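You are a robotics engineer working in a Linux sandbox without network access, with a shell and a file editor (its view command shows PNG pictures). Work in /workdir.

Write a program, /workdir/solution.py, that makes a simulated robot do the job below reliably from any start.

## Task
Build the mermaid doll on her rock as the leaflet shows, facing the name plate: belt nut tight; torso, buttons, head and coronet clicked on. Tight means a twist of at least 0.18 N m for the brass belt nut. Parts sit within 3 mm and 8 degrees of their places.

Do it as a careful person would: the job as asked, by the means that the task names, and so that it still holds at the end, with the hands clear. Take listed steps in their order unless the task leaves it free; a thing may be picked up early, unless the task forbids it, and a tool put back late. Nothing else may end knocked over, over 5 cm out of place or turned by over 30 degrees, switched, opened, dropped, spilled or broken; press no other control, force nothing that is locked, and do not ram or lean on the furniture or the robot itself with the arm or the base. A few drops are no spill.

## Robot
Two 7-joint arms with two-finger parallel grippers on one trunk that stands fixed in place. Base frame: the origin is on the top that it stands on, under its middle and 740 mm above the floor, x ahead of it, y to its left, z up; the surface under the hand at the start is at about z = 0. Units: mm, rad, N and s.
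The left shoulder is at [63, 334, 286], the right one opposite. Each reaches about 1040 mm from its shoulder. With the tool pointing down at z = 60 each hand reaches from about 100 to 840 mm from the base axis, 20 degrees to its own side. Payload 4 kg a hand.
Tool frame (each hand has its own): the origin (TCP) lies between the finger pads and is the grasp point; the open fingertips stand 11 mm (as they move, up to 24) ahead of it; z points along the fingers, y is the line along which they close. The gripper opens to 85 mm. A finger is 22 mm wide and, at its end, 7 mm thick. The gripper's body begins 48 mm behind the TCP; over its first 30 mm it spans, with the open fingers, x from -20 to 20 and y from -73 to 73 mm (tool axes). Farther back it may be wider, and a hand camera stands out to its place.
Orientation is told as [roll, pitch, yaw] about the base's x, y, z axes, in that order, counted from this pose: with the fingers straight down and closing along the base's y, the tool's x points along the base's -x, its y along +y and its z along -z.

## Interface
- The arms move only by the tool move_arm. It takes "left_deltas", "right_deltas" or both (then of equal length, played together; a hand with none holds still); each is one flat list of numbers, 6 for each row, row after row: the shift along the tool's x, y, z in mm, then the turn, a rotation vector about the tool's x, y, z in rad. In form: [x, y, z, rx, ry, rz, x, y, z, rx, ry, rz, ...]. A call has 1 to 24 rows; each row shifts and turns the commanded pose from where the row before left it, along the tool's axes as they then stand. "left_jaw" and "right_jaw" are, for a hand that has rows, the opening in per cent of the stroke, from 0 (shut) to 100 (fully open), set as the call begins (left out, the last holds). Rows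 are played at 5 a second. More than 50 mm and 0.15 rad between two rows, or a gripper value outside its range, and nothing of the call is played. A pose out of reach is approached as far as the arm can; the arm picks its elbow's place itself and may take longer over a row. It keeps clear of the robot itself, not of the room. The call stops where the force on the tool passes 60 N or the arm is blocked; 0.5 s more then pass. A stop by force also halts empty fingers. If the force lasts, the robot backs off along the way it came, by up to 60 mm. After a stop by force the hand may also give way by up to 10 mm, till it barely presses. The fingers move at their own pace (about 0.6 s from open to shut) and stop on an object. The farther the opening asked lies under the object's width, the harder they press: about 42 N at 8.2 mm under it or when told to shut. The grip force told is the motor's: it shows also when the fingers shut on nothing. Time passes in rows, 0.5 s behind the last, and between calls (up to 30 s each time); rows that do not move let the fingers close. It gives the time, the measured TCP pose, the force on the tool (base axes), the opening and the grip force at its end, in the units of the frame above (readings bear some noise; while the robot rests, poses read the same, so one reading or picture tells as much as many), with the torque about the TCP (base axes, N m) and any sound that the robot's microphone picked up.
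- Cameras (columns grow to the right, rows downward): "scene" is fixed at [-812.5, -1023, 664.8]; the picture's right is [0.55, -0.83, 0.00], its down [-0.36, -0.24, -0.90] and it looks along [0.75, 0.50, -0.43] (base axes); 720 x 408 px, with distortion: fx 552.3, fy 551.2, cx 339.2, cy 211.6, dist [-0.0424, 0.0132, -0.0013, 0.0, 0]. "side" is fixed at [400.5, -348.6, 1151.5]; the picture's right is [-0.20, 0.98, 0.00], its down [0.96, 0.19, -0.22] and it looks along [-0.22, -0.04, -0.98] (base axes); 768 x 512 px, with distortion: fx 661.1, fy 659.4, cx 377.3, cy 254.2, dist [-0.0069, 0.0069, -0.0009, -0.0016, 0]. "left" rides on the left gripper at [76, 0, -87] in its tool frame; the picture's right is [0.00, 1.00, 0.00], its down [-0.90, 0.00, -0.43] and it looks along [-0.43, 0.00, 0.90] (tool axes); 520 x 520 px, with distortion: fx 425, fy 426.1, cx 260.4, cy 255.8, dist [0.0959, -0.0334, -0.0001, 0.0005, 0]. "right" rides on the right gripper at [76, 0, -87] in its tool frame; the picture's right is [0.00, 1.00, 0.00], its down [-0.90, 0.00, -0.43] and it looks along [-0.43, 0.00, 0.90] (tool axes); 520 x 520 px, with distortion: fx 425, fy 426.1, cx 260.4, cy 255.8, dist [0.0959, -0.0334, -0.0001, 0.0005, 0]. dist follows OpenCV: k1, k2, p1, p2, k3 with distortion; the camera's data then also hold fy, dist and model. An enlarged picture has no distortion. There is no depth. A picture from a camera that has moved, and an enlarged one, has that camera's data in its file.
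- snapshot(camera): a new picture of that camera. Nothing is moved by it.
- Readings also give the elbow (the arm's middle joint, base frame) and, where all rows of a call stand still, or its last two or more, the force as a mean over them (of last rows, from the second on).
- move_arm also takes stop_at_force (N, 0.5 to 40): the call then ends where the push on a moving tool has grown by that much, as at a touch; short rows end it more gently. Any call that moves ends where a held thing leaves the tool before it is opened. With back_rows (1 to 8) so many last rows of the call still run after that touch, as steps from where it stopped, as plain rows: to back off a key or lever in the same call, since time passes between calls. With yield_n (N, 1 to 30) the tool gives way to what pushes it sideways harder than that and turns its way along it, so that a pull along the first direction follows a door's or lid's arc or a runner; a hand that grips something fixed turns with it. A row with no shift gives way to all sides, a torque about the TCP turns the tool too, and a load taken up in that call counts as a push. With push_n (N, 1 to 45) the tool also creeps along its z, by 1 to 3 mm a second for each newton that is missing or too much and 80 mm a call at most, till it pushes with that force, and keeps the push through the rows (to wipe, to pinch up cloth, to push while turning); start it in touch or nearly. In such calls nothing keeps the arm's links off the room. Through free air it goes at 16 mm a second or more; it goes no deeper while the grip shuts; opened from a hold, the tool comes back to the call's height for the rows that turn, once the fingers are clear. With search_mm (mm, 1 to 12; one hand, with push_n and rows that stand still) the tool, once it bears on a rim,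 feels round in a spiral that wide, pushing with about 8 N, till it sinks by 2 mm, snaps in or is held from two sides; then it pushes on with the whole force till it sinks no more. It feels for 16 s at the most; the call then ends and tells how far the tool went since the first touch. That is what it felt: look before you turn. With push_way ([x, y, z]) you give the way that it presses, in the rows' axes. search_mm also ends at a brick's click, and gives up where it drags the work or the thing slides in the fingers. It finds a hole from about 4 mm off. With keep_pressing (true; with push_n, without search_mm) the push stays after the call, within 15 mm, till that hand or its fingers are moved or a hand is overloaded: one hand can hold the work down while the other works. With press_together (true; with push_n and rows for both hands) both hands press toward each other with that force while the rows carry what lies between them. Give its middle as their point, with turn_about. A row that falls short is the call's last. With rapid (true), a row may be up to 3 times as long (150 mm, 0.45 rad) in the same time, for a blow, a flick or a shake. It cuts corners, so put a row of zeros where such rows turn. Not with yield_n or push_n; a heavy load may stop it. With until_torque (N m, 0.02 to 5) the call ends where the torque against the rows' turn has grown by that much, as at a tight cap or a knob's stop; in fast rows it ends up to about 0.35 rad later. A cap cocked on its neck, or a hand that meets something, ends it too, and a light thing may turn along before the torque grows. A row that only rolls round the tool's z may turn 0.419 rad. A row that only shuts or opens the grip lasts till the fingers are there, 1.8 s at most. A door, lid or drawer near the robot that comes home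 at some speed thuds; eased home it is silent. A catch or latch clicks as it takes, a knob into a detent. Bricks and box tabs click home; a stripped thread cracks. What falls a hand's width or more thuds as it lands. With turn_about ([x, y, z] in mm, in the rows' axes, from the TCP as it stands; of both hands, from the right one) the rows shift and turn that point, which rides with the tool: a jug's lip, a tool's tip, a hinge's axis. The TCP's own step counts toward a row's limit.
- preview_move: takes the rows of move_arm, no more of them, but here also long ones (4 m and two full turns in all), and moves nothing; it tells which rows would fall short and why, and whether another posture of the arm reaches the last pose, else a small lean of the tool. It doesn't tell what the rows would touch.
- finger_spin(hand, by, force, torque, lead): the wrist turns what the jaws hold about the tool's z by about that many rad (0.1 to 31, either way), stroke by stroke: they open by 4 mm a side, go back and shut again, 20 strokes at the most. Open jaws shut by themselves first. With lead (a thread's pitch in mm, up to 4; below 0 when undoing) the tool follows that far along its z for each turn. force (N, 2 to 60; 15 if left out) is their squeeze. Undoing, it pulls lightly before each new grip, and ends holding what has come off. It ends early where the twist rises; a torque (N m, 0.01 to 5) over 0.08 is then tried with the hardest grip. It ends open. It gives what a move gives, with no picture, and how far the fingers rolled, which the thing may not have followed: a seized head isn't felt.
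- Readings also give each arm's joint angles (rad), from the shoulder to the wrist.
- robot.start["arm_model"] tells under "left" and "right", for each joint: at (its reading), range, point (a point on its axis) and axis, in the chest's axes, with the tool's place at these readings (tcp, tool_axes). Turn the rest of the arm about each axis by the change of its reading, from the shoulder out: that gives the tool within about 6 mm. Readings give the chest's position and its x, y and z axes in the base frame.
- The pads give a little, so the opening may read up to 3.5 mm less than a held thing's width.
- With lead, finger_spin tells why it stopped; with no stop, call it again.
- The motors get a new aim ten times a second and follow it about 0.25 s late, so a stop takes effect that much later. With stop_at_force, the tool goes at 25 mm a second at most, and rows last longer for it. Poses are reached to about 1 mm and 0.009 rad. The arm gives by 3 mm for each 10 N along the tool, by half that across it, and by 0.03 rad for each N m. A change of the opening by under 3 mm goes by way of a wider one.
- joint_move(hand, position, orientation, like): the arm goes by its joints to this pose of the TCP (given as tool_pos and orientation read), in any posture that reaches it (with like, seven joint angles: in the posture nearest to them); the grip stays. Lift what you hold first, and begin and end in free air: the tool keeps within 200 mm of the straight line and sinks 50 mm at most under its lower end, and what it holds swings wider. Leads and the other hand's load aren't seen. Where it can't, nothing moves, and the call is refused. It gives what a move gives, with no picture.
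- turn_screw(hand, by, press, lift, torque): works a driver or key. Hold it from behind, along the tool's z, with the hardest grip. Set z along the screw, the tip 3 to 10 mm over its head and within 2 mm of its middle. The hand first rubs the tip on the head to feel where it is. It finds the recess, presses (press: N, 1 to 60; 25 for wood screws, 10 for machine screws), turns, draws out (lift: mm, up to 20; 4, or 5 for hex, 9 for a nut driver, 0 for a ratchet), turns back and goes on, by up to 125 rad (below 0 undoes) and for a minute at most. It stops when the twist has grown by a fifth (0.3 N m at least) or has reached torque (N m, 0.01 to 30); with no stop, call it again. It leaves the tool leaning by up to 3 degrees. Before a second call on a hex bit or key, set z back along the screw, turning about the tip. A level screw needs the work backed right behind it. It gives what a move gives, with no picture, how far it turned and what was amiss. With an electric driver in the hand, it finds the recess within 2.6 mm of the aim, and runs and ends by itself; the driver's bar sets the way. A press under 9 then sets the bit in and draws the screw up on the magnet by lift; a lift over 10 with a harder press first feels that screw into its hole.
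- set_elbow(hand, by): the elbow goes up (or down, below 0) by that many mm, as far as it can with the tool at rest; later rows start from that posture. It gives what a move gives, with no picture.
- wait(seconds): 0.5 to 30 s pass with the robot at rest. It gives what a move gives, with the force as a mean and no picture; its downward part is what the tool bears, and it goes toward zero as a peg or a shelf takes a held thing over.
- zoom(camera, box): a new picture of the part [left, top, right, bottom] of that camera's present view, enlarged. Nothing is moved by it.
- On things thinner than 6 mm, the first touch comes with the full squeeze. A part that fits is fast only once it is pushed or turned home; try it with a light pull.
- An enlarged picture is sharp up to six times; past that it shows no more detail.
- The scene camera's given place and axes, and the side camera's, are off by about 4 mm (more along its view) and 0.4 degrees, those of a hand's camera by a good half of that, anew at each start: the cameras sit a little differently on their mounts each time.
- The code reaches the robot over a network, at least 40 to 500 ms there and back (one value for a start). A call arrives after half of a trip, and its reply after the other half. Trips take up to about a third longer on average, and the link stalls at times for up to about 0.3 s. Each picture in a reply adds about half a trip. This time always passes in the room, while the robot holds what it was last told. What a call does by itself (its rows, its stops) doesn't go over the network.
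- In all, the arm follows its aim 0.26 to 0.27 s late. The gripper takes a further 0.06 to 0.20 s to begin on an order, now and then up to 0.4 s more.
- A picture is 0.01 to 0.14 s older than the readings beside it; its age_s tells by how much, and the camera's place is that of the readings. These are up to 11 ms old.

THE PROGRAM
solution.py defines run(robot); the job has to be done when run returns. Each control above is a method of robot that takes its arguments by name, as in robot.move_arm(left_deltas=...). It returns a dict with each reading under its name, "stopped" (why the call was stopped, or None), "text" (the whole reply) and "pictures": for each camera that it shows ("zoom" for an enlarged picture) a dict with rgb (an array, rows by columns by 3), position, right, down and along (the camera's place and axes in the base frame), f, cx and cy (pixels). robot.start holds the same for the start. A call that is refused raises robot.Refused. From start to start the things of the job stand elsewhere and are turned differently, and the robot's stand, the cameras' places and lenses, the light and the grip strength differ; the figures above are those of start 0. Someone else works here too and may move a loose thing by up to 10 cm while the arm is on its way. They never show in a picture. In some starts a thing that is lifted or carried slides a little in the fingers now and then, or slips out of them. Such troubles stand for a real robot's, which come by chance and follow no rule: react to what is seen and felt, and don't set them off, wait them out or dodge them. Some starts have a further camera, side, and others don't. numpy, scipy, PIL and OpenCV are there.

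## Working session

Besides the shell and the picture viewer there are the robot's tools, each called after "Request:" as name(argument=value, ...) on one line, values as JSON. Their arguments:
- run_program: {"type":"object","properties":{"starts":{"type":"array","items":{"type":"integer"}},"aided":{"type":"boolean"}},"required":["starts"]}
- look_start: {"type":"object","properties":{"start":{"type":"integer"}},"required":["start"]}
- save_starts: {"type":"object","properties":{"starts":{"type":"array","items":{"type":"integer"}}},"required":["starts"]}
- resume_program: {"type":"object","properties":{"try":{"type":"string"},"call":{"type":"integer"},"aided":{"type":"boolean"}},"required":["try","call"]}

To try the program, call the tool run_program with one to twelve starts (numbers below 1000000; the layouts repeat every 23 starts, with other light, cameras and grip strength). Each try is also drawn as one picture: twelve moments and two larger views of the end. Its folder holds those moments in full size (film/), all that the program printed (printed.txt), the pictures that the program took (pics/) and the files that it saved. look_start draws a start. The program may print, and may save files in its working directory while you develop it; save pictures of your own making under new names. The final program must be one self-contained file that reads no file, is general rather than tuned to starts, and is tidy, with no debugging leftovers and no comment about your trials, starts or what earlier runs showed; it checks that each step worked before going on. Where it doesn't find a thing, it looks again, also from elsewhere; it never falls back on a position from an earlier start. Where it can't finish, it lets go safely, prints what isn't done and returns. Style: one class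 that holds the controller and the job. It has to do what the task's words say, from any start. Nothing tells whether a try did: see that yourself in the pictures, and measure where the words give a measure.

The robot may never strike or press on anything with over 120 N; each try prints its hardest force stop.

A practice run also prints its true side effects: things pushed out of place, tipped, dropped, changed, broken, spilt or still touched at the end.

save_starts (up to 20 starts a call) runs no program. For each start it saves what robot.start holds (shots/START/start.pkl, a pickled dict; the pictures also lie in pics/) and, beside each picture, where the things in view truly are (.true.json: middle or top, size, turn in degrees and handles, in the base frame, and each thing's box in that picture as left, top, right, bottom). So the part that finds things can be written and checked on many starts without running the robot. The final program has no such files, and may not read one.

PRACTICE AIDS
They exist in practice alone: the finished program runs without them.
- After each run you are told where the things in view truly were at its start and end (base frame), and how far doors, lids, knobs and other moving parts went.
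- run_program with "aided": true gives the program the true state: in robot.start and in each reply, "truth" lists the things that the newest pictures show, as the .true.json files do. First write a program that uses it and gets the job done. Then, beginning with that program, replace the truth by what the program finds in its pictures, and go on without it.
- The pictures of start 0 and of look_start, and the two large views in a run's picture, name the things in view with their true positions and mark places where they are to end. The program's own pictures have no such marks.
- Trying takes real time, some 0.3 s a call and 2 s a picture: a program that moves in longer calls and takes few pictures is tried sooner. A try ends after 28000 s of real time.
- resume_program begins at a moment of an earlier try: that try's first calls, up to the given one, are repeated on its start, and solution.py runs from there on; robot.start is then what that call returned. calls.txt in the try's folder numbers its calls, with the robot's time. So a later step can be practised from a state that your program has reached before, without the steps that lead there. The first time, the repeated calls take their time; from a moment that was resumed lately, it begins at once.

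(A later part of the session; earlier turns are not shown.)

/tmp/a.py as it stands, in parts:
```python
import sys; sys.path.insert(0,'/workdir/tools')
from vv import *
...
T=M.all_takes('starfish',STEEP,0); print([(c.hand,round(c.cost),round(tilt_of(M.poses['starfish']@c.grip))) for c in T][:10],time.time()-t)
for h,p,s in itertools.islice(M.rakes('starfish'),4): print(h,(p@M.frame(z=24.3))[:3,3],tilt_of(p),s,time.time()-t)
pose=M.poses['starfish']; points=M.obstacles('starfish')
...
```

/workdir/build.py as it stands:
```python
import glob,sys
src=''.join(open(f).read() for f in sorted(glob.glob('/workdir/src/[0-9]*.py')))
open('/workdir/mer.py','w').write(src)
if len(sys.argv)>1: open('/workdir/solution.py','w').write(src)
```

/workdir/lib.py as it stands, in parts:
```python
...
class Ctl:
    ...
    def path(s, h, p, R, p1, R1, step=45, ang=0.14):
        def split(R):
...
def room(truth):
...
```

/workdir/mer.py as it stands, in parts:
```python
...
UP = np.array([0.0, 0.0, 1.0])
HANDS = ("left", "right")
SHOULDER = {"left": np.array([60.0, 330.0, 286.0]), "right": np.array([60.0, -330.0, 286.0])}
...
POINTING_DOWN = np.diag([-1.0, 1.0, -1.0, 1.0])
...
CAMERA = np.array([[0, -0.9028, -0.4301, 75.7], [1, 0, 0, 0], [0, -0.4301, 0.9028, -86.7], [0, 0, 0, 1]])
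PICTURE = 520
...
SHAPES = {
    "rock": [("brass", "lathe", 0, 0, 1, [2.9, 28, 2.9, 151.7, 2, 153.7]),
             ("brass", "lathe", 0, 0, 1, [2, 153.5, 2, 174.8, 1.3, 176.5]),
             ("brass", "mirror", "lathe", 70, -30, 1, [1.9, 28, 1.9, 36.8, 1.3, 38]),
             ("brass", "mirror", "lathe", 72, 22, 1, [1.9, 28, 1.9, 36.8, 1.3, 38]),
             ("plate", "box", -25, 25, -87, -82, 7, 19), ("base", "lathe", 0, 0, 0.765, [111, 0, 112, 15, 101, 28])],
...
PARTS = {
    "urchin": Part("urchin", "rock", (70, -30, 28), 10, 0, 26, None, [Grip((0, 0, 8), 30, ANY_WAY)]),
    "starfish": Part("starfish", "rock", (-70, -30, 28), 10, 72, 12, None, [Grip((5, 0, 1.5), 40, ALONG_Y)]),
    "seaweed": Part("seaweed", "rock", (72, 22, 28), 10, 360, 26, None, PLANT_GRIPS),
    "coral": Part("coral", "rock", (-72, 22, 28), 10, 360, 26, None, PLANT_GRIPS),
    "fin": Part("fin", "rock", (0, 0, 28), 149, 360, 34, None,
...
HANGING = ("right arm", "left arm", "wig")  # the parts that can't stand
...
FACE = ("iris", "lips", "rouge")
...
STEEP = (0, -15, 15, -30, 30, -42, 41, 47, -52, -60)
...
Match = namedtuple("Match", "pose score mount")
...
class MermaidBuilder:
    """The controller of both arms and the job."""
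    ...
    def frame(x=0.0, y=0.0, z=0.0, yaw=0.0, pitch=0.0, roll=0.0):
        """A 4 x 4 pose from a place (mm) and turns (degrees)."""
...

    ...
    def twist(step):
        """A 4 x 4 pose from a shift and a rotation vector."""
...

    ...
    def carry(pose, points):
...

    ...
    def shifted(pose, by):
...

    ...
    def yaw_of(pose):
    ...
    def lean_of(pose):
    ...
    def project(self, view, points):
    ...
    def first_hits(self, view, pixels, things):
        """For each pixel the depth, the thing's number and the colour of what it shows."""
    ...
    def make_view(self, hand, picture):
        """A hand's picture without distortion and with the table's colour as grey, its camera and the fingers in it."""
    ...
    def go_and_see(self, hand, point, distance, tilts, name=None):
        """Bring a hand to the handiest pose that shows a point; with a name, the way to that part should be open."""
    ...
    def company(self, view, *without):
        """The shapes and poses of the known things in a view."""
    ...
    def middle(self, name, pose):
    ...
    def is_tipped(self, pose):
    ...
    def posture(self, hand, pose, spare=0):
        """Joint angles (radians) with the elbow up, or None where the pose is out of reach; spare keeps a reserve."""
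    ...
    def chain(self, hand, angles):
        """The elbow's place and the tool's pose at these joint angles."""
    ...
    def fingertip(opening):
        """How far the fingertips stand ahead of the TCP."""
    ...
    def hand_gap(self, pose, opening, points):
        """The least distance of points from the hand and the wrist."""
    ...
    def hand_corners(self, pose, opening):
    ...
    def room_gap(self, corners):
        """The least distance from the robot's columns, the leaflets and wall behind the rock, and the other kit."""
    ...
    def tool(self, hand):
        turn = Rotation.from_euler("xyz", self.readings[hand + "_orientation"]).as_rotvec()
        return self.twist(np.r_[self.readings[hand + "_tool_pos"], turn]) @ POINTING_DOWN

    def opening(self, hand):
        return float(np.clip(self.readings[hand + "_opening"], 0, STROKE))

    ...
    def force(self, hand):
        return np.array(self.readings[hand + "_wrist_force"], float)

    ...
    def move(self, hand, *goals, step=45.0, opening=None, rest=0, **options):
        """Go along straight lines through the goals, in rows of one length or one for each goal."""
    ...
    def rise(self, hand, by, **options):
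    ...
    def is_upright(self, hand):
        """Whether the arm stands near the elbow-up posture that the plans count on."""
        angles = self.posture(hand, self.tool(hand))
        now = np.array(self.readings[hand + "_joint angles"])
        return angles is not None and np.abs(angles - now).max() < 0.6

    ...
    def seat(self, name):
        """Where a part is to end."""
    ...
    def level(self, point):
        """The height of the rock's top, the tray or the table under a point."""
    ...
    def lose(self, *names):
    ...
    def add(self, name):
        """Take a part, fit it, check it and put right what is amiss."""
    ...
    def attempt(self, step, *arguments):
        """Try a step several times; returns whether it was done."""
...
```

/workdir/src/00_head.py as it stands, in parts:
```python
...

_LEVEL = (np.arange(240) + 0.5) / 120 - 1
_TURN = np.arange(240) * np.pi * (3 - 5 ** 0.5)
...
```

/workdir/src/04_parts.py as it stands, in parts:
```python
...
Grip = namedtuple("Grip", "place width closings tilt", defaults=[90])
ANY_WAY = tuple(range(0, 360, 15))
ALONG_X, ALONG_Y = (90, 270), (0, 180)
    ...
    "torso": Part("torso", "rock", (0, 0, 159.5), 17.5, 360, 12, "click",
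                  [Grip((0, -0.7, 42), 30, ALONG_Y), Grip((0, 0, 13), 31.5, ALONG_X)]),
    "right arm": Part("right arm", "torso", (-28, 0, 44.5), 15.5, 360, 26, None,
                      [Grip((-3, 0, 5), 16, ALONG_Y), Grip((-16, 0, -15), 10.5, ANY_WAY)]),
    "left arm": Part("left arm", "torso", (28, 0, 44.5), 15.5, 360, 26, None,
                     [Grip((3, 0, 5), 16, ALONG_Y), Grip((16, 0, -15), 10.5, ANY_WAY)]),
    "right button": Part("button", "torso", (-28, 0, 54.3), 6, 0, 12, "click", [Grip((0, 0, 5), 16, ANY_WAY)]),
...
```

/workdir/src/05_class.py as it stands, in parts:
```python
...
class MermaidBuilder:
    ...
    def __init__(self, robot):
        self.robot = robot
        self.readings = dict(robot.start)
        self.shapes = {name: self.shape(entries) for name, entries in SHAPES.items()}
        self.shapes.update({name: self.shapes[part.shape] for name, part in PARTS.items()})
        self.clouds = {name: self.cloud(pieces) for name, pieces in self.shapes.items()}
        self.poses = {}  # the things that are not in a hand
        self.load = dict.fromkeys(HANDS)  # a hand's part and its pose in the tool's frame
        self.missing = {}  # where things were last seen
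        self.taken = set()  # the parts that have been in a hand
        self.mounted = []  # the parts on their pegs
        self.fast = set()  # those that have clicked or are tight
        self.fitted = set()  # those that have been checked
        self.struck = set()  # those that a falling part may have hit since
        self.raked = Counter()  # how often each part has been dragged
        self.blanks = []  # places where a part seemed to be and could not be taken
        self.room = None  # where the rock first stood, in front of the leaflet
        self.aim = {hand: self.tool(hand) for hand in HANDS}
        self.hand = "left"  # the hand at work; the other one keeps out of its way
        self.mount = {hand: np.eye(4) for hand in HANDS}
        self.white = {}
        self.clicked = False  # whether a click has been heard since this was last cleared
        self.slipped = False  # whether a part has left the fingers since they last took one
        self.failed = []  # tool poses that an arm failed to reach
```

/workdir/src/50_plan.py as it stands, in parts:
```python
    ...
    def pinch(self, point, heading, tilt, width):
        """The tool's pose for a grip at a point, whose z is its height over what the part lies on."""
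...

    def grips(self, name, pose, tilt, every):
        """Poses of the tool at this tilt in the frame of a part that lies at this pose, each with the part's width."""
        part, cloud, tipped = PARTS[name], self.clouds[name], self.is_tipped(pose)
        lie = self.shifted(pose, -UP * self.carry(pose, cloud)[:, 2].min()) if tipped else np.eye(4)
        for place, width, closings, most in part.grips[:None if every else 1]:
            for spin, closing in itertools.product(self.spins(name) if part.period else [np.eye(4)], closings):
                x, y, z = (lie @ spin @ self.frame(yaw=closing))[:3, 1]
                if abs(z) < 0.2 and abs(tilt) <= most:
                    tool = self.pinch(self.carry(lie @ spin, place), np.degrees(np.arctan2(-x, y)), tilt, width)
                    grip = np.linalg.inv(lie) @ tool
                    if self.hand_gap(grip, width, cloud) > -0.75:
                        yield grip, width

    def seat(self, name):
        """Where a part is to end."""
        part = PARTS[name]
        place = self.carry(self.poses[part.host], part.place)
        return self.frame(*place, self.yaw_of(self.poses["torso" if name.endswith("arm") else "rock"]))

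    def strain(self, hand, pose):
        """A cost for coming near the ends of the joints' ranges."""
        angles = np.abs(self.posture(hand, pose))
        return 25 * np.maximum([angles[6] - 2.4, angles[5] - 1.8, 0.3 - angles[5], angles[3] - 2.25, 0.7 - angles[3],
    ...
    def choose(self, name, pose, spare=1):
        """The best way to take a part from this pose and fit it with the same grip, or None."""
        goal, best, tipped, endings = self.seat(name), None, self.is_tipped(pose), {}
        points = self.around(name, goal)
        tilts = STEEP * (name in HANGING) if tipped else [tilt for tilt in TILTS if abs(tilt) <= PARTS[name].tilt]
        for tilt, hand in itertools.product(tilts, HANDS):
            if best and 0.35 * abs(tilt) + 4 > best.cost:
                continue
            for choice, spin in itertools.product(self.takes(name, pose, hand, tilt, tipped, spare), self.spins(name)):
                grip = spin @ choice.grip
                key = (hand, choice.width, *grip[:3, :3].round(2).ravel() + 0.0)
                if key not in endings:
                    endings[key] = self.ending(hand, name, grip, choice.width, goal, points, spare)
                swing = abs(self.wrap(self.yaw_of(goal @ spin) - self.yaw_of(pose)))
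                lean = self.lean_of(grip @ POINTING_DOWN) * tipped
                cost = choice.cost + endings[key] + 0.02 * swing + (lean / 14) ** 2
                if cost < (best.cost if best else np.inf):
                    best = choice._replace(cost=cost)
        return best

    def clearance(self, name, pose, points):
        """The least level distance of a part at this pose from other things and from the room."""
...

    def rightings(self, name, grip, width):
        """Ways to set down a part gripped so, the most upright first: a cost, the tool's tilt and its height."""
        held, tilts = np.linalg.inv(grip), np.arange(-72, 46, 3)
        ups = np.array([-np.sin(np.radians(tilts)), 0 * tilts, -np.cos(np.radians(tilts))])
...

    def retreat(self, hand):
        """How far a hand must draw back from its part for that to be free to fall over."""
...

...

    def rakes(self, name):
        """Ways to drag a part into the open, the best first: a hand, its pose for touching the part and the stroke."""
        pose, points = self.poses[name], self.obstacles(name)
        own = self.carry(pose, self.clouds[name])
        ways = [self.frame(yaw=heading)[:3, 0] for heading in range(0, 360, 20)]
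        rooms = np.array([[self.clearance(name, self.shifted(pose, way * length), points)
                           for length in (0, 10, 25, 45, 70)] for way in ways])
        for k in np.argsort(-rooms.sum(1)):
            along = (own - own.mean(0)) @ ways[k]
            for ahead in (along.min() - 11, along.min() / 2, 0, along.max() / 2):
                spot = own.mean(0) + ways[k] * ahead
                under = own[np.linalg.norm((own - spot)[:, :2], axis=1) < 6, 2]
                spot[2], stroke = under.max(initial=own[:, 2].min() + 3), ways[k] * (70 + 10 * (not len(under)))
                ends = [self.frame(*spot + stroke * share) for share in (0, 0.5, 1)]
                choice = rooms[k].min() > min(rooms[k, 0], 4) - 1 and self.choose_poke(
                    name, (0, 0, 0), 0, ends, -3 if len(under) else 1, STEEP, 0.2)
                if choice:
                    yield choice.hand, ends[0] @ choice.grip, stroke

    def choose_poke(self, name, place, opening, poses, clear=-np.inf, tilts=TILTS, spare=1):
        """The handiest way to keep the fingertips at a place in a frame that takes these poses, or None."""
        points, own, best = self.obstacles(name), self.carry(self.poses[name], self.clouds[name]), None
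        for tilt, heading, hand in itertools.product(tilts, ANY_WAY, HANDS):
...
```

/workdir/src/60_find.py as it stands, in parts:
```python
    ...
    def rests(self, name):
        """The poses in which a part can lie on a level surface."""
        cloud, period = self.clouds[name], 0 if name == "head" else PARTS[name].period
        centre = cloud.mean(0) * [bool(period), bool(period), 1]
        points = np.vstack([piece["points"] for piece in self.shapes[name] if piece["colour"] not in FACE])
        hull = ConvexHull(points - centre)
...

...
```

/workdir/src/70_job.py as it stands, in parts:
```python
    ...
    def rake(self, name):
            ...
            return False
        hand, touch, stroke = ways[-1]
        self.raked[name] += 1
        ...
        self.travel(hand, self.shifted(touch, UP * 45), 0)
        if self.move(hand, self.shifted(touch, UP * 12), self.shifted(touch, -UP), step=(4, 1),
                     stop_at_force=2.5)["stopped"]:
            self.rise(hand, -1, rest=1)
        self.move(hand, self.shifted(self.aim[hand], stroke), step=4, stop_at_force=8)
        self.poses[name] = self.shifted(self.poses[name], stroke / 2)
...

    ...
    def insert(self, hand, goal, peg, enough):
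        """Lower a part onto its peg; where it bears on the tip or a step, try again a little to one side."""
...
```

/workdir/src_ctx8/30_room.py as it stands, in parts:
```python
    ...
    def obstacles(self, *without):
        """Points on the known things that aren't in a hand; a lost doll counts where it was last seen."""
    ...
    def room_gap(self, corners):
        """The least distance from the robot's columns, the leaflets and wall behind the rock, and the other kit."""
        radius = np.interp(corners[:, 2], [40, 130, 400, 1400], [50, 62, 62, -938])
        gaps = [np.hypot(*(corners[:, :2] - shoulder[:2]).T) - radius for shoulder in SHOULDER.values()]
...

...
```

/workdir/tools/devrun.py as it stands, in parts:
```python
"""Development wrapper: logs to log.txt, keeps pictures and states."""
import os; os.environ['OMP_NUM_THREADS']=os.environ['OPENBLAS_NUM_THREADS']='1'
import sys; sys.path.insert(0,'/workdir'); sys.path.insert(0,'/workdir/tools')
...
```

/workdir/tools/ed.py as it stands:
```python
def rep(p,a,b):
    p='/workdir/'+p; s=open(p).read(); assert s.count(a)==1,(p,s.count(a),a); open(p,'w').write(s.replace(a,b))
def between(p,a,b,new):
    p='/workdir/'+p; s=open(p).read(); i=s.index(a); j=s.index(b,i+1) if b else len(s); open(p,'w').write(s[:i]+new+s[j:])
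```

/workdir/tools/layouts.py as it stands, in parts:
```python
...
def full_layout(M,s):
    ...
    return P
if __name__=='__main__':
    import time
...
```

View /tmp/g.png

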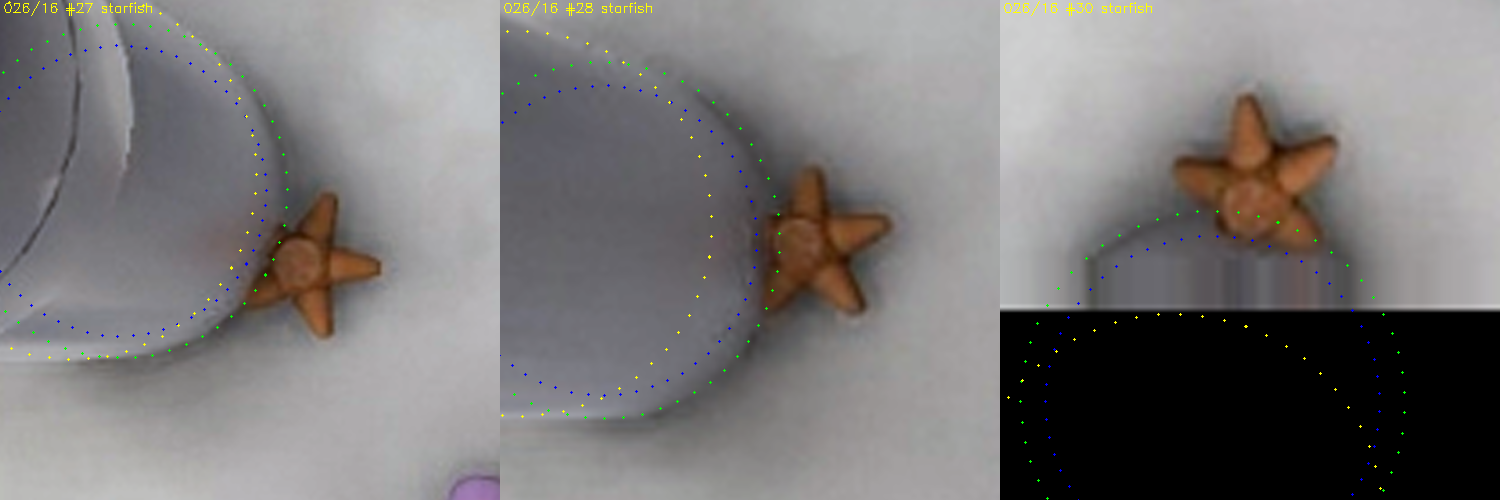

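```bash
cd /workdir && cat > /tmp/e.py <<'E'
import sys; sys.path.insert(0,'/workdir/tools')
from ed import *
P='src/50_plan.py'
rep('src/30_room.py','[50, 62, 62, -938]','[47, 62, 62, -938]')
between(P,'    def rakes(','    def choose_poke(','''    def rakes(self, name):
        """Ways to drag a part into the open, the best first: a hand, its pose, the stroke and whether it presses."""
        pose, points = self.poses[name], self.obstacles(name)
        own = self.carry(pose, self.clouds[name])
        ways = [self.frame(yaw=heading)[:3, 0] for heading in range(0, 360, 20)]
        rooms = np.array([[self.clearance(name, self.shifted(pose, way * length), points)
                           for length in (0, 10, 25, 45, 70)] for way in ways])
        for k in np.argsort(-rooms.sum(1)):
            along = (own - own.mean(0)) @ ways[k]
            if rooms[k].min() < min(rooms[k, 0], 4) - 1:
                continue
            for ahead in (along.min() - 12, 0.4 * along.min(), 0, 0.35 * along.max(), 0.65 * along.max()):
                spot = own.mean(0) + ways[k] * ahead
                under = own[np.linalg.norm((own - spot)[:, :2], axis=1) < 5, 2]
                spot[2], presses = under.max(initial=own[:, 2].min() + 5), len(under) > 0
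                ends = [self.frame(*spot + ways[k] * length) for length in (0, 35, 75)]
                if presses or ahead < 0:
                    choice = self.choose_poke(name, (0, 0, 0), 0, ends, -4 if presses else 1, STEEP, 0.2)
                    if choice:
                        yield choice.hand, ends[0] @ choice.grip, ways[k] * 75, presses

''')
J='src/70_job.py'
rep(J,'hand, touch, stroke = ways[-1]','hand, touch, stroke, presses = ways[-1]')
rep(J,'''        if self.move(hand, self.shifted(touch, UP * 12), self.shifted(touch, -UP), step=(4, 1),
                     stop_at_force=2.5)["stopped"]:
            self.rise(hand, -1, rest=1)
''','''        reply = self.move(hand, self.shifted(touch, UP * 12), self.shifted(touch, UP * -5 * presses), step=(4, 1),
                          stop_at_force=2.5)
        if reply["stopped"]:
            self.rise(hand, -1.2, rest=1)
''')
E
python3 /tmp/e.py; python3 build.py; sed -i 's/for h,p,s in/for h,p,s,_ in/' /tmp/a.py; head -9 /tmp/a.py > /tmp/a2.py; python3 /tmp/a2.py
```

```text
[] 0.7204391956329346
```

```bash
cd /workdir && cat >> /tmp/a2.py <<'E'
pose=M.poses['starfish']; points=M.obstacles('starfish'); own=M.carry(pose,M.clouds['starfish'])
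print(own.mean(0))
for x in (120,124,128):
  out=[]
  for tilt,heading,hand in itertools.product(STEEP,ANY_WAY,HANDS):
    tip = M.frame(x,336,10, heading, -tilt) @ POINTING_DOWN@ M.frame(-7 * np.sign(tilt), 0, -M.fingertip(0))
    out.append((round(M.gap(hand,tip,0,points,0.2),1),tilt,heading,hand,[round(M.gap(hand,M.shifted(tip,UP*h),0,points,0.2),1) for h in (20,45)],round(M.hand_gap(tip,0,own),1)))
  for o in sorted(out)[::-1][:4]: print(x,*[np.array(a) for a in o])
E
python3 /tmp/a2.py
```

```text
[] 0.5499892234802246
[114.  335.8   5.5]
120 1.5 -60 345 right [ 0.6 -3.6] -3.0
120 0.9 -60 330 right [-0.  -4.2] -2.8
120 -0.3 47 180 left [-0.8 -5. ] -2.3
120 -0.5 -52 345 right [-1.2 -5.3] -2.7
124 5.5 -60 345 right [4.6 0.4] -1.2
124 4.9 -60 330 right [ 4.  -0.2] -1.7
124 3.7 47 180 left [ 3.2 -1. ] -1.0
124 3.5 -52 345 right [ 2.8 -1.3] -0.9
128 9.5 -60 345 right [8.6 4.4] 1.4
128 8.9 -60 330 right [7.9 3.8] 0.4
128 7.7 47 180 left [7.2 3. ] 1.5
128 7.5 -52 345 right [6.8 2.7] 1.6
```

```bash
cd /workdir && cat > /tmp/e.py <<'E'
import sys; sys.path.insert(0,'/workdir/tools')
from ed import *
rep('src/30_room.py','[40, 130, 400, 1400], [47, 62, 62, -938]','[40, 130, 200, 400, 1400], [47, 51, 62, 62, -938]')
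E
python3 /tmp/e.py; python3 build.py; head -9 /tmp/a.py > /tmp/a2.py; python3 /tmp/a2.py
```

```text
[] 0.5881083011627197
right [121.8 346.8  17.2] -59.99999999999999 [57.5 48.2 -0. ] 7.016592979431152
right [122.7 342.5  16.3] -52.00000000000001 [70.5 25.7 -0. ] 20.671140909194946
left [121.  337.   16.7] 47.0 [75.  0. -0.] 34.43560028076172
left [119.5 327.2  16.2] 47.0 [ 57.5 -48.2  -0. ] 53.466208934783936
```

```bash
cd /workdir && cat > tools/sim.py <<'E'
"""Kinematic stand-in for the robot with perfect sight: tests the planning of falls. usage: sim.py SEED0 SEED1 [part words]"""
import os; os.environ['OMP_NUM_THREADS']=os.environ['OPENBLAS_NUM_THREADS']='1'
import sys; sys.path.insert(0,'/workdir'); sys.path.insert(0,'/workdir/tools')
from layouts import *
import mer,time,traceback
np.set_printoptions(precision=0,suppress=True,linewidth=200)
G=MermaidBuilder(Fake); HULL={}
def com(name):
    per=0 if name=='head' else PARTS[name].period; return G.clouds[name].mean(0)*[bool(per),bool(per),1]
def settle(name,P):
    if name not in HULL:
        pts=np.vstack([p['points'] for p in G.shapes[name] if p['colour'] not in FACE]); HULL[name]=pts[ConvexHull(pts).vertices]-com(name)
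    H=HULL[name]; R=P[:3,:3].copy(); c=G.carry(P,com(name))
    for step in (4,1,0.25):
        D=np.array([Rotation.from_rotvec(np.radians(step)*G.frame(yaw=h)[:3,0]).as_matrix() for h in range(0,360,15)])
        for _ in range(200):
            h=-((D@R)[:,2]@H.T).min(1)
            if h.min()>=-(H@R[2]).min()-1e-4*step: break
            R=D[h.argmin()]@R
    Q=np.eye(4); Q[:3,:3]=R; Q[:3,3]=np.r_[c[:2],-(H@R[2]).min()]-R@com(name)
    return G.frame(*Q[:2,3],0,G.yaw_of(Q)) if G.lean_of(Q)<3 and name not in HANGING else Q
class Robot:
    class Refused(Exception): pass
    def __init__(s,true):
        s.true=true; s.held=None; s.target=None; s.open=dict.fromkeys(HANDS,85.); s.flags=[]; s.q={}; s.cmd={}; s.skip=set(); s.t=0
        for h in HANDS:
            side=1 if h=='left' else -1
            s.cmd[h]=G.frame(*SHOULDER[h][:2],430,side*105)@G.frame(270,yaw=180)@POINTING_DOWN; s.q[h]=G.posture(h,s.cmd[h])
        s.start=s.read()
    def read(s):
        r=dict(stopped=None,time=s.t,text='')
        for h in HANDS:
            r.update({h+'_tool_pos':s.cmd[h][:3,3],h+'_orientation':Rotation.from_matrix((s.cmd[h]@POINTING_DOWN)[:3,:3]).as_euler('xyz'),h+'_opening':s.open[h],h+'_wrist_force':[0,0,0],h+'_joint angles':s.q[h]})
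        return r
    def flag(s,t,v=0):
        who=[f.name for f in traceback.extract_stack(limit=9) if f.name in dir(MermaidBuilder) and f.name not in('call','move','rise','check','jaws')][-2:]
        k=t+'@'+'>'.join(who)
        if not any(f.startswith(k) for f in s.flags): s.flags.append(k+':%.0f'%v)
    def check(s,h,T):
        for n,P in s.true.items():
            if s.held and n==s.held[1] or np.linalg.norm(P[:2,3]-T[:2,3])>480: continue
            pts=G.carry(P,G.clouds[n]); g=G.hand_gap(T,s.open[h],pts)
            if g<-2.5 and n not in s.skip: s.flag('HIT '+n,g)
            if s.held and s.held[0]==h:
                L=G.carry(T@s.held[2],G.clouds[s.held[1]])
                if np.linalg.norm(L.mean(0)-s.m.seat(s.held[1])[:3,3]+0,axis=0)>0 and np.linalg.norm((T@s.held[2]-s.m.seat(s.held[1]))[:2,3])>4 and np.linalg.norm((T@s.held[2]-s.origin)[:3,3])>6 and (pts.max(0)>L.min(0)).all() and (pts.min(0)<L.max(0)).all():
                    loc=G.carry(np.linalg.inv(P),L); d=min((loc@p['planes'][:,:3].T+p['planes'][:,3]).max(1).min() for p in G.shapes[n] if not(p['colour']=='post' and s.held[1] in HANGING))
                    if d<-1.5: s.flag('LOADHIT '+n,d)
        C=G.hand_corners(T,s.open[h]); G.room=s.m.room
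        if G.room_gap(C)<-2: s.flag('ROOM',G.room_gap(C))
        if C[:,2].min()<-2.5: s.flag('TABLE',C[:,2].min())
    def move_arm(s,**a):
        h='left' if 'left_deltas' in a else 'right'; rows=np.reshape(a[h+'_deltas'],(-1,6))
        assert 1<=len(rows)<=24 and np.linalg.norm(rows[:,:3],axis=1).max()<=50 and np.linalg.norm(rows[:,3:],axis=1).max()<=0.15
        if h+'_jaw' in a:
            o=a[h+'_jaw']*0.85
            if s.held and s.held[0]==h:
                if o>s.open[h]+2: s.release(); s.open[h]=o
            elif s.target and o<s.target[1] and np.linalg.norm(G.carry(s.true[s.target[0]],G.clouds[s.target[0]])-s.cmd[h][:3,3],axis=1).min()<45:
                n=s.target[0]; s.held=(h,n,np.linalg.inv(s.cmd[h])@s.true[n]); s.open[h]=s.target[1]; s.origin=s.true[n]
            else: s.open[h]=o
        gone=0
        for row in rows:
            k=max(1,int((np.linalg.norm(row[:3])+300*np.linalg.norm(row[3:]))/14))
            for i in range(k):
                gone+=np.linalg.norm(row[:3])/k+300*np.linalg.norm(row[3:])/k
                if gone>5: gone=0; s.check(h,s.cmd[h]@G.twist(row*(i+1)/k))
            s.cmd[h]=s.cmd[h]@G.twist(row); q=G.posture(h,s.cmd[h]); s.t+=0.2
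            if q is None: s.flag('UNREACH')
            else: s.q[h]=q
        s.check(h,s.cmd[h]); s.t+=1
        return s.read()
    def release(s):
        h,n,P=s.held; P=s.cmd[h]@P; s.held=None; seat=s.m.seat(n); s.skip={n}
        if np.linalg.norm((P-seat)[:2,3])<3 and G.lean_of(P)<3: s.true[n]=G.frame(*seat[:3,3],G.yaw_of(P))
        else: s.true[n]=settle(n,P)
    def joint_move(s,hand,position,orientation,like):
        a,b=s.cmd[hand][:3,3],np.array(position); far=0
        for q in np.linspace(s.q[hand],like,14):
            T=G.chain(hand,q)[1]; s.check(hand,T); u=np.clip((T[:3,3]-a)@(b-a)/((b-a)@(b-a)+1e-9),0,1); far=max(far,np.linalg.norm(T[:3,3]-a-u*(b-a)))
        if far>200: s.flag('wide',far)
        s.q[hand]=np.array(like); s.cmd[hand]=G.twist(np.r_[position,Rotation.from_euler('xyz',orientation).as_rotvec()])@POINTING_DOWN; s.t+=6
        return s.read()
    def finger_spin(s,**a): return dict(s.read(),stopped='twist')
class Sim(MermaidBuilder):
    def __init__(s,robot):
        s.robot=robot; s.__dict__.update({k:v for k,v in MermaidBuilder.__dict__.items() if 0}); sh,cl=MermaidBuilder.shape,MermaidBuilder.cloud
        s.shape=lambda e:next((G.shapes[n] for n,x in SHAPES.items() if x is e),None) or sh(e); s.cloud=lambda p:next(G.clouds[n] for n in G.shapes if G.shapes[n] is p)
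        super().__init__(robot); robot.m=s; s.steps=[]; mer.print=lambda t:s.steps.append('!'+t[9:50])
    def snapshot(s,hand):
        C=s.aim[hand]@CAMERA; s.white[hand]=np.ones(3); s.steps.append('.')
        return s.make_view(hand,dict(rgb=np.ones((520,520,3),np.uint8),cx=260,cy=256,f=425,position=C[:3,3],right=C[:3,0],down=C[:3,1],along=C[:3,2]))
    def recognise(s,hand,view,name):
        P=s.robot.true[name]; pts=s.carry(P,s.clouds[name][::7]); px=s.project(view,pts)
        shown=((px>0)&(px<PICTURE)).all(1)&(s.first_hits(view,px,view['hand'])[1]<0)
        taken=s.first_hits(view,s.project(view,s.middle(name,P)[None]),s.company(view,'rock','tray'))[1][0]>=0
        if shown.mean()>0.8 and not taken:
            s.go_and_see(hand,s.middle(name,P),230,(15,0,28,-12),name); s.poses[name]=P; s.robot.skip=set(); s.steps.append('<%.0f>'%s.lean_of(P))
    def examine(s,hand,name,guess,doubt,turns): return Match(s.robot.true[name],0.8,None),dict(tool=s.aim[hand])
    def see_load(s,hand,free=False): return dict(tool=s.aim[hand])
    def see_doll(s,*a): pass
    def see_peg(s,*a): pass
    def press(s,hand,name): s.fast.add(name)
    def inspect(s,name):
        s.go_and_see(s.hand,s.middle(name,s.seat(name)),190+0.6*PARTS[name].peg,(0,15,-12,-25)); s.poses[name]=s.robot.true[name]; s.robot.skip=set(); return 0,0
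    def grasp(s,name,c,*a):
        s.robot.target=(name,c.width); s.steps.append('%s%s%.0f/%.0f'%('' if name==s.name else name[:4]+':',c.hand[0].upper(),np.degrees(np.arcsin(-(s.poses[name]@c.grip)[2,0]))+0.01,c.cost))
        s.robot.skip={name}
        try: super().grasp(name,c,*a)
        finally: s.robot.target=None
    def set_down(s,hand): super().set_down(hand); s.steps.append('set')
    def slide(s,name):
        r=super().slide(name); s.steps+=['slid']*r; return r
    def put(s,hand): super().put(hand); s.steps.append('put%.0f'%s.lean_of(s.aim[hand]@POINTING_DOWN))
    def tighten(s): s.robot.skip={'nut'}; super().tighten()
    def rake(s,name):
        s.robot.skip={name}; P=s.poses[name]; r=super().rake(name)
        if r:
            Q=settle(name,s.shifted(P,(s.missing[name]-P)[:3,3]*1.6)); s.robot.true[name]=s.shifted(Q,UP*s.level(s.middle(name,Q))); s.steps.append('RAKE')
        return r
    def recover(s):
        s.lives-=1
        if s.lives<0: raise TimeoutError
        super().recover()
LAY={}
def case(seed,names=None,fall=True):
    rng=np.random.default_rng(seed); s=int(rng.integers(23)); order=list(PARTS); name=order[seed%20] if not names else names[seed%len(names)]
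    if s not in LAY: LAY[s]=full_layout(G,s)
    R=Robot(None); M=Sim(R); M.poses=dict(LAY[s]); M.room=M.poses['rock']; M.name=name; M.lives=3
    if name not in M.poses: return
    for n in order[:order.index(name)]: M.poses[n]=M.seat(n); M.mounted.append(n); M.fitted.add(n); M.taken.add(n)
    a,b=M.poses[name][:3,3],M.seat(name)[:3,3]; M.hand='right' if M.room[1,3]<0 else 'left'; R.true=dict(M.poses); where=''
    if fall:
        M.taken.add(name); M.lose(name); pts=M.obstacles(); rolls=PARTS[name].period in (0,30,45) or name=='head'
        while True:
            u=rng.uniform(0,1.05); p=a+(b-a)*u; M.missing[name]=M.frame(*p[:2],200); Q=np.eye(4); Q[:3,:3]=Rotation.random(random_state=rng).as_matrix(); Q=settle(name,Q)
            way=rng.normal(size=2)*(25+u*(110 if rolls and M.is_tipped(Q) and M.lean_of(Q)<150 else 35)); n=int(np.linalg.norm(way))+1; last=None
            for q in np.linspace(p[:2],p[:2]+way,n+1):
                P=M.shifted(Q,np.r_[q-M.carry(Q,com(name))[:2],0]); lev=M.level(np.r_[q,0]); P[2,3]+=lev
                if M.clearance(name,P,pts)>1.5: last=P; where={0:'table',8:'tray',28:'rock'}[lev]
                elif last is not None and lev>=M.level(M.middle(name,last)): break
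            if last is not None:
                x,y,_=M.carry(np.linalg.inv(M.room),last[:3,3])
                if x<500 and y>-370: break
        R.true[name]=last; where+=' gap %.0f at %s'%(M.clearance(name,last,pts),M.carry(np.linalg.inv(M.room),last[:3,3])[:2])
    t=time.time()
    try: ok=M.attempt(M.add,name)
    except TimeoutError: ok=False
    except Exception: ok=False; M.steps.append(traceback.format_exc()[-600:])
    print('%s %d L%d %s %s | %s | %s %.0fs'%('ok  ' if ok else 'FAIL',seed,s,name[:9],where,' '.join(M.steps),' '.join(R.flags),time.time()-t),flush=True)
    return M
if __name__=='__main__':
    a=sys.argv[1:]; fall=os.environ.get('FALL','1')=='1'
    for seed in (range(int(a[0]),int(a[1])) if ',' not in a[0] else map(int,a[0].strip(',').split(','))):
        case(seed,[n for n in PARTS if any(w in n for w in a[2:])],fall)
E
(timeout 500 python3 tools/sim.py 0 10 > /tmp/s0.txt 2>&1 &  timeout 500 python3 tools/sim.py 10 20 > /tmp/s1.txt 2>&1; wait); cat /tmp/s0.txt /tmp/s1.txt | cut -c1-330
```

```text
FAIL 0 L19 urchin table gap 2 at [-240.  170.] | . <87> fril:L0/2 slid L15/13 set . <0> L0/8 !there is no free way for the right hand. L0/8 !there is no free way for the right hand. L0/8 !there is no free way for the right hand. L0/8 !there is no free way for the right hand. | wide@travel>swing:451 12s
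ok   1 L10 starfish table gap 2 at [-100.  -67.] | . <180> R0/7 set . <180> L47/24 set . <0> L-12/22 put12 | wide@travel>swing:214 11s
ok   2 L19 seaweed table gap 10 at [-235. -117.] | . <96> cora:R-32/20 slid R0/22 set . . <96> L30/26 set . <0> L0/14 put0 | wide@travel>swing:421 20s
ok   3 L18 coral table gap 2 at [-175.  -29.] | . <94> fin:R0/15 slid R0/2 set . <94> R-30/17 set . <0> R12/16 put12 | wide@travel>swing:391 17s
ok   4 L16 fin table gap 28 at [-152.  -11.] | . <0> R0/9 slid R-26/24 put26 | wide@travel>swing:405 11s
ok   5 L15 purple ta rock gap 2 at [-23.   1.] | . <73> RAKE . <73> R-30/26 set . <0> R-26/17 put26 | wide@travel>swing:234 19s
FAIL 6 L10 blue tail table gap 2 at [-137.   97.] | . <180> L47/31 set . <71> L0/6 !there is no free way for the right hand. L0/6 !there is no free way for the right hand. L0/6 !there is no free way for the right hand. L0/6 !there is no free way for the right hand. | wide@travel>swing:203 12s
ok   7 L21 teal tail table gap 33 at [-183.  -26.] | . <71> L30/16 set L0/5 put0 | wide@travel>swing:249 5s
ok   8 L16 green tai table gap 60 at [ -92. -165.] | . <77> R-30/16 set R0/11 put0 | wide@travel>swing:263 8s
ok   9 L9 frill table gap 42 at [-197.  138.] | . <180> L47/24 set . <0> L0/10 put0 | wide@travel>swing:475 11s
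ok   10 L17 nut table gap 60 at [-298.   89.] | . <180> L47/21 set . <0> L0/4 put0 |  8s
FAIL 11 L3 torso tray gap 8 at [176. -81.] | . <98> RAKE . <98> RAKE . <98> RAKE . <98> RAKE . <98> L-52/48 set . <82> L-60/43 set !there is no free grip on the torso. . <88> L-60/43 set . <82> L-60/43 set . <88> L-60/43 set . <82> L-60/43 set . <88> L-60/43 set . <82> L-60/43 set !there is no free grip on the torso. . <88> L-60
FAIL 12 L14 right arm tray gap 2 at [137.  75.] | . <60> RAKE . <60> RAKE . <60> L-52/63 set . <60> RAKE . <60> R-52/239 !there is no free way for the right hand. R-52/254 !there is no free way for the right hand. R-52/269 !there is no free way for the right hand. R-52/284 !there is no free way for the right hand. | wide@travel>
FAIL 13 L20 left arm rock gap 25 at [53. 93.] | . <60> RAKE . <60> RAKE . <60> RAKE . <60> RAKE . <60> RAKE . <60> RAKE !there is no free grip on the left arm. . <60> RAKE . <60> RAKE . <60> RAKE . <60> RAKE . <60> RAKE . <60> RAKE !there is no free grip on the left arm. . <60> RAKE . <60> RAKE . <60> RAKE . <60> RAKE . <60> RAK
ok   14 L3 right but rock gap 35 at [35. 60.] | . <180> L41/21 set . <89> L47/22 set . <0> L0/6 put0 | wide@travel>swing:231 26s
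```

```bash
cd /workdir && grep -c -i refus runs/02[56]*/calls.txt | tr '\n' ' '; grep -h -i refus runs/025_start1/calls.txt | head -3 | cut -c1-400; cat > tools/rests.py <<'E'
"""Every likely rest of a part, in the open."""
from sim import *
def basins(name,n=120):
    rng=np.random.default_rng(0); B=[]
    for _ in range(n):
        Q=np.eye(4); Q[:3,:3]=Rotation.random(random_state=rng).as_matrix(); Q=settle(name,Q)
        spins=G.spins(name)
        for b in B:
            if max((b[1]@t)[2,:3]@Q[2,:3] for t in spins)>0.97: b[0]+=1; break
        else: B.append([1,Q])
    return sorted(([100*c//n,Q] for c,Q in B),key=lambda b:-b[0])
def trial(name,Q,s=1,at=(-230,-40),yaw=0,lives=1):
    order=list(PARTS)
    if s not in LAY: LAY[s]=full_layout(G,s)
    R=Robot(None); M=Sim(R); M.poses={k:v for k,v in LAY[s].items() if k in ON_TRAY or k in('rock','tray')}; M.room=M.poses['rock']; M.name=name; M.lives=lives
    for n in order[:order.index(name)]: M.poses[n]=M.seat(n); M.mounted.append(n); M.fitted.add(n); M.taken.add(n)
    M.taken.add(name); M.poses[name]=M.frame(*M.carry(M.room,[*at,0]),yaw)@M.shifted(Q,-Q[:3,3]*[1,1,0]); R.true=dict(M.poses); M.hand='right' if M.room[1,3]<0 else 'left'
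    M.rake=lambda n:M.steps.append('NOGRIP')
    t=time.time()
    try: M.add(name); ok=True
    except Setback as e: ok=False; M.steps.append(str(e)[:30])
    return M,'%s %s | %s %.0fs'%('ok  ' if ok else 'FAIL',' '.join(x for x in M.steps if x!='.'),' '.join(f for f in R.flags if 'wide' not in f),time.time()-t)
if __name__=='__main__':
    for name in [n for n in PARTS if any(w in n for w in sys.argv[2:])]:
        for share,Q in basins(name):
            if share<2 or G.lean_of(Q)<1: continue
            print(name[:9],'%d%% lean %.0f up'%(share,G.lean_of(Q)),Q[2,:3]*10,trial(name,Q,int(sys.argv[1]),yaw=37*share)[1][:230],flush=True)
E
(timeout 550 python3 tools/rests.py 1 torso 'right arm' > /tmp/s0.txt 2>&1 &  timeout 550 python3 tools/rests.py 1 wig head fin > /tmp/s1.txt 2>&1; wait); cat /tmp/s0.txt /tmp/s1.txt | cut -c1-330
```

```text
runs/025_start1/calls.txt:0 runs/025_start17/calls.txt:0 runs/025_start2/calls.txt:0 runs/025_start4/calls.txt:0 runs/025_start7/calls.txt:0 runs/025_start9/calls.txt:0 runs/026_start1/calls.txt:0 runs/026_start10/calls.txt:0 runs/026_start16/calls.txt:0 runs/026_start18/calls.txt:0 runs/026_start2/calls.txt:0 runs/026_start6/calls.txt:0 runs/026_start8/calls.txt:0 runs/026_start9/calls.txt:0 torso 48% lean 87 up [  1. -10.   1.] FAIL NOGRIP there is no free grip on the t |  0s
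torso 25% lean 98 up [-0. 10. -1.] FAIL L47/30 set <98> R-52/31 set <82> R-60/41 set <82> R-60/41 set <82> R-60/41 set <82> R-60/41 set there is no free grip on the t |  28s
torso 16% lean 83 up [ 0. 10.  1.] FAIL NOGRIP there is no free grip on the t |  0s
torso 5% lean 63 up [-9. -0.  5.] ok   R-30/16 set R0/6 put0 |  5s
right arm 53% lean 60 up [-7. -5.  5.] FAIL NOGRIP there is no free grip on the r |  1s
right arm 42% lean 96 up [10.  2. -1.] FAIL R-30/27 set <96> R-30/24 set <96> R-30/24 set <96> R-30/24 set <96> R-30/24 set <96> R-30/24 set there is no free grip on the r |  66s
fin 45% lean 177 up [ -0.   0. -10.] ok   R-60/34 set <0> L34/26 put34 |  7s
head 12% lean 85 up [5. 9. 1.] ok   R-15/10 set <85> L30/25 set L0/7 put0 |  12s
head 11% lean 85 up [-5.  8.  1.] ok   L30/16 set L0/6 put0 |  5s
head 9% lean 85 up [ 8. -6.  1.] ok   R-15/10 set <85> R0/16 set <0> L0/13 put0 |  14s
head 9% lean 85 up [  1. -10.   1.] ok   L47/36 set L0/6 put0 |  6s
head 8% lean 85 up [-8. -5.  1.] ok   L47/29 set L0/9 put0 |  5s
head 7% lean 85 up [ -2. -10.   1.] ok   R0/13 set <0> L0/16 put0 |  8s
head 6% lean 85 up [-10.  -1.   1.] FAIL NOGRIP there is no free grip on the h |  1s
head 6% lean 85 up [8. 5. 1.] ok   R0/13 set <0> L0/22 put0 |  7s
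head 6% lean 85 up [-5. -9.  1.] ok   L47/29 set L0/9 put0 |  6s
head 5% lean 85 up [10.  1.  1.] FAIL NOGRIP there is no free grip on the h |  1s
head 3% lean 85 up [10. -2.  1.] FAIL NOGRIP there is no free grip on the h |  0s
head 3% lean 95 up [-10.   2.  -1.] FAIL NOGRIP there is no free grip on the h |  0s
head 3% lean 85 up [-8.  5.  1.] ok   R0/15 set <0> L0/14 put0 |  8s
head 2% lean 85 up [ 4. -9.  1.] ok   L41/29 set L0/6 put0 |  6s
wig 69% lean 112 up [-1. -9. -4.] ok   R0/7 set <112> R0/8 set <112> R0/8 set <112> R0/8 set <112> R0/109 put112 |  67s
wig 15% lean 61 up [0. 9. 5.] ok   R-15/27 put46 |  2s
wig 10% lean 35 up [-0.  6.  8.] ok   R0/22 put35 |  2s
wig 5% lean 176 up [  0.  -1. -10.] ok   L47/21 set <62> L0/5 set <62> L-30/29 put32 |  20s
```

```bash
cd /workdir && cat > /tmp/e.py <<'E'
import sys; sys.path.insert(0,'/workdir/tools')
from ed import *
P='src/50_plan.py'
between('src/00_head.py','_LEVEL = ','UP = ','''
def spread_directions(count):
    """Unit vectors spread evenly over all directions."""
    level, turn = (2 * np.arange(count) + 1) / count - 1, np.arange(count) * np.pi * (3 - 5 ** 0.5)
    return np.c_[np.sqrt(1 - level ** 2) * np.cos(turn), np.sqrt(1 - level ** 2) * np.sin(turn), level]


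BALL = 1.01 * spread_directions(240)
DIRECTIONS = spread_directions(2000)
''')
between(P,'    def grips(','    def seat(','''    def grips(self, name, pose, tilt, every):
        """Poses of the tool at this tilt in the frame of a part that lies at this pose, each with the part's width."""
        part, cloud, tipped = PARTS[name], self.clouds[name], self.is_tipped(pose)
        lie = self.shifted(pose, -UP * self.carry(pose, cloud)[:, 2].min()) if tipped else np.eye(4)
        leeway = list(itertools.product((0, 3), (0, 4, -4, 7, -7))) if tipped else [(0, 0)]
        for place, width, closings, most in part.grips[:None if every else 1]:
            for spin, closing in itertools.product(self.spins(name) if part.period else [np.eye(4)], closings):
                x, y, z = (lie @ spin @ self.frame(yaw=closing))[:3, 1]
                if abs(z) > 0.2 or abs(tilt) > most:
                    continue
                point, heading = self.carry(lie @ spin, place), np.degrees(np.arctan2(-x, y))
                for wider, aside in leeway:
                    tool = self.pinch(point + np.array([y, -x, 0]) * aside, heading, tilt, width + wider)
                    grip = np.linalg.inv(lie) @ tool
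                    across, _, along = self.carry(np.linalg.inv(tool), point)
                    if aside and (abs(across) > 9 or along > self.fingertip(width) - 2.5):
                        continue
                    if self.hand_gap(grip, width + wider, cloud) > -0.75:
                        yield grip, width + wider
                        break

''')
between(P,'    def rightings(','    def retreat(','''    def weight_centre(self, name):
        is_round = name == "head" or not PARTS[name].period
        return self.clouds[name].mean(0) * (UP if is_round else 1)

    def toppling(self, name):
        """For each of a part's directions, the lean at which it comes to rest when let go with that one upward."""
        heights = ((self.weight_centre(name) - self.clouds[name]) @ DIRECTIONS.T).max(0)
        near = cKDTree(DIRECTIONS).query(DIRECTIONS, 9)[1]
        lower = near[np.arange(len(near)), heights[near].argmin(1)]
        for _ in range(7):
            lower = lower[lower]
        return np.degrees(np.arccos(DIRECTIONS[lower, 2]))

    def rightings(self, name, grip, width):
        """Ways to set down a part gripped so, the most upright first: a cost, the tool's tilt and its height."""
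        held, tilts = np.linalg.inv(grip), np.arange(-72, 46, 3)
        ups = np.array([-np.sin(np.radians(tilts)), 0 * tilts, -np.cos(np.radians(tilts))])
        leans = np.degrees(np.arccos(np.clip(held[:3, 2] @ ups, -1, 1)))
        ends = self.rest_leans[name][(DIRECTIONS @ grip[:3, :3] @ ups).argmax(0)]
        ends = np.convolve(np.pad(ends, 3, "edge"), np.ones(7) / 7, "valid")
        foot = (self.carry(held, self.clouds[name]) @ ups).min(0)
        drops = np.maximum(foot - (self.hand_corners(np.eye(4), width + 8) @ ups).min(0) + 1, 0)
        costs = 0.7 * ends + np.abs(leans - ends * (name in HANGING)) * 0.6 + (tilts / 14) ** 2 + 1.5 * drops
        return sorted(np.c_[costs, tilts, drops - foot][drops < 11].tolist())

''')
rep(P,'''                if cost < (best.cost if best else np.inf):
                    best = choice''','''                if cost < (best.cost if best else np.inf) and lean < 62:
                    best = choice''')
rep('src/05_class.py','''        self.poses = {}''','''        self.rest_leans = {name: self.toppling(name) for name in PARTS}
        self.poses = {}''')
rep('src/60_find.py','''        cloud, period = self.clouds[name], 0 if name == "head" else PARTS[name].period
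        centre = cloud.mean(0) * [bool(period), bool(period), 1]
''','''        centre, period = self.weight_centre(name), 0 if name == "head" else PARTS[name].period
''')
rep('src/04_parts.py','Grip((0, 0, 13), 31.5, ALONG_X)','Grip((0, 0, 14), 32, ALONG_X)')
rep('src/04_parts.py','[Grip((-3, 0, 5), 16, ALONG_Y), Grip((-16, 0, -15), 10.5, ANY_WAY)]','[Grip((-3, 0, 5), 16, ALONG_Y), Grip((0, 0, 5), 16.4, ANY_WAY), Grip((-16, 0, -15), 11, ANY_WAY)]')
rep('src/04_parts.py','[Grip((3, 0, 5), 16, ALONG_Y), Grip((16, 0, -15), 10.5, ANY_WAY)]','[Grip((3, 0, 5), 16, ALONG_Y), Grip((0, 0, 5), 16.4, ANY_WAY), Grip((16, 0, -15), 11, ANY_WAY)]')
E
python3 /tmp/e.py; python3 build.py; sed -i 's/        super().__init__(robot); robot.m=s;/        s.toppling=lambda n:G.rest_leans[n]\n        super().__init__(robot); robot.m=s;/' tools/sim.py
(timeout 550 python3 tools/rests.py 1 torso 'right arm' wig > /tmp/s0.txt 2>&1 &  timeout 550 python3 tools/rests.py 2 torso 'left arm' wig > /tmp/s1.txt 2>&1; wait); cat /tmp/s0.txt /tmp/s1.txt | cut -c1-330
```

```text
torso 48% lean 87 up [  1. -10.   1.] ok   R-30/24 set <0> L12/18 put12 |  8s
torso 25% lean 98 up [-0. 10. -1.] ok   R30/36 set R0/7 put0 |  5s
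torso 16% lean 83 up [ 0. 10.  1.] ok   R0/14 set <0> L0/10 put0 |  6s
torso 5% lean 63 up [-9. -0.  5.] ok   R-30/16 set R0/6 put0 |  6s
right arm 53% lean 60 up [-7. -5.  5.] ok   R-42/43 put19 |  4s
right arm 42% lean 96 up [10.  2. -1.] FAIL R0/13 set <96> R0/13 set <96> R0/13 set <96> R0/13 set <96> R0/13 set <96> R0/13 set there is no free grip on the r |  185s
wig 69% lean 112 up [-1. -9. -4.] ok   L47/21 set <35> L0/15 put35 |  7s
wig 15% lean 61 up [0. 9. 5.] ok   R-15/27 put46 |  2s
wig 10% lean 35 up [-0.  6.  8.] ok   R0/22 put35 |  3s
wig 5% lean 176 up [  0.  -1. -10.] FAIL L47/21 set <61> R-30/27 there is no free way for the r |  9s
torso 48% lean 87 up [  1. -10.   1.] ok   L15/23 set <0> R0/7 put0 |  6s
torso 25% lean 98 up [-0. 10. -1.] ok   L15/26 set <0> R0/15 put0 |  5s
torso 16% lean 83 up [ 0. 10.  1.] ok   L0/21 set <0> R0/15 put0 |  6s
torso 5% lean 63 up [-9. -0.  5.] ok   L0/5 set R12/22 put12 |  5s
left arm 46% lean 60 up [ 7. -5.  5.] ok   L0/13 set <60> R47/43 put14 |  48s
left arm 45% lean 97 up [-10.   2.  -1.] FAIL L0/13 set <96> L0/13 set <96> L0/13 set <96> L0/13 set <96> L0/13 set <96> L0/13 set there is no free grip on the l |  103s
left arm 5% lean 88 up [-5. -9.  0.] FAIL L0/13 set <88> L0/13 set <88> L0/13 set <88> L0/13 set <88> L0/13 set <88> L0/13 set there is no free grip on the l |  143s
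wig 69% lean 112 up [-1. -9. -4.] ok   R47/21 set <35> R0/17 put35 |  6s
wig 15% lean 61 up [0. 9. 5.] ok   L0/5 set <35> R15/31 put50 |  8s
wig 10% lean 35 up [-0.  6.  8.] ok   R41/29 put6 |  2s
wig 5% lean 176 up [  0.  -1. -10.] ok   R47/21 set <62> R-15/24 put47 |  11s
```

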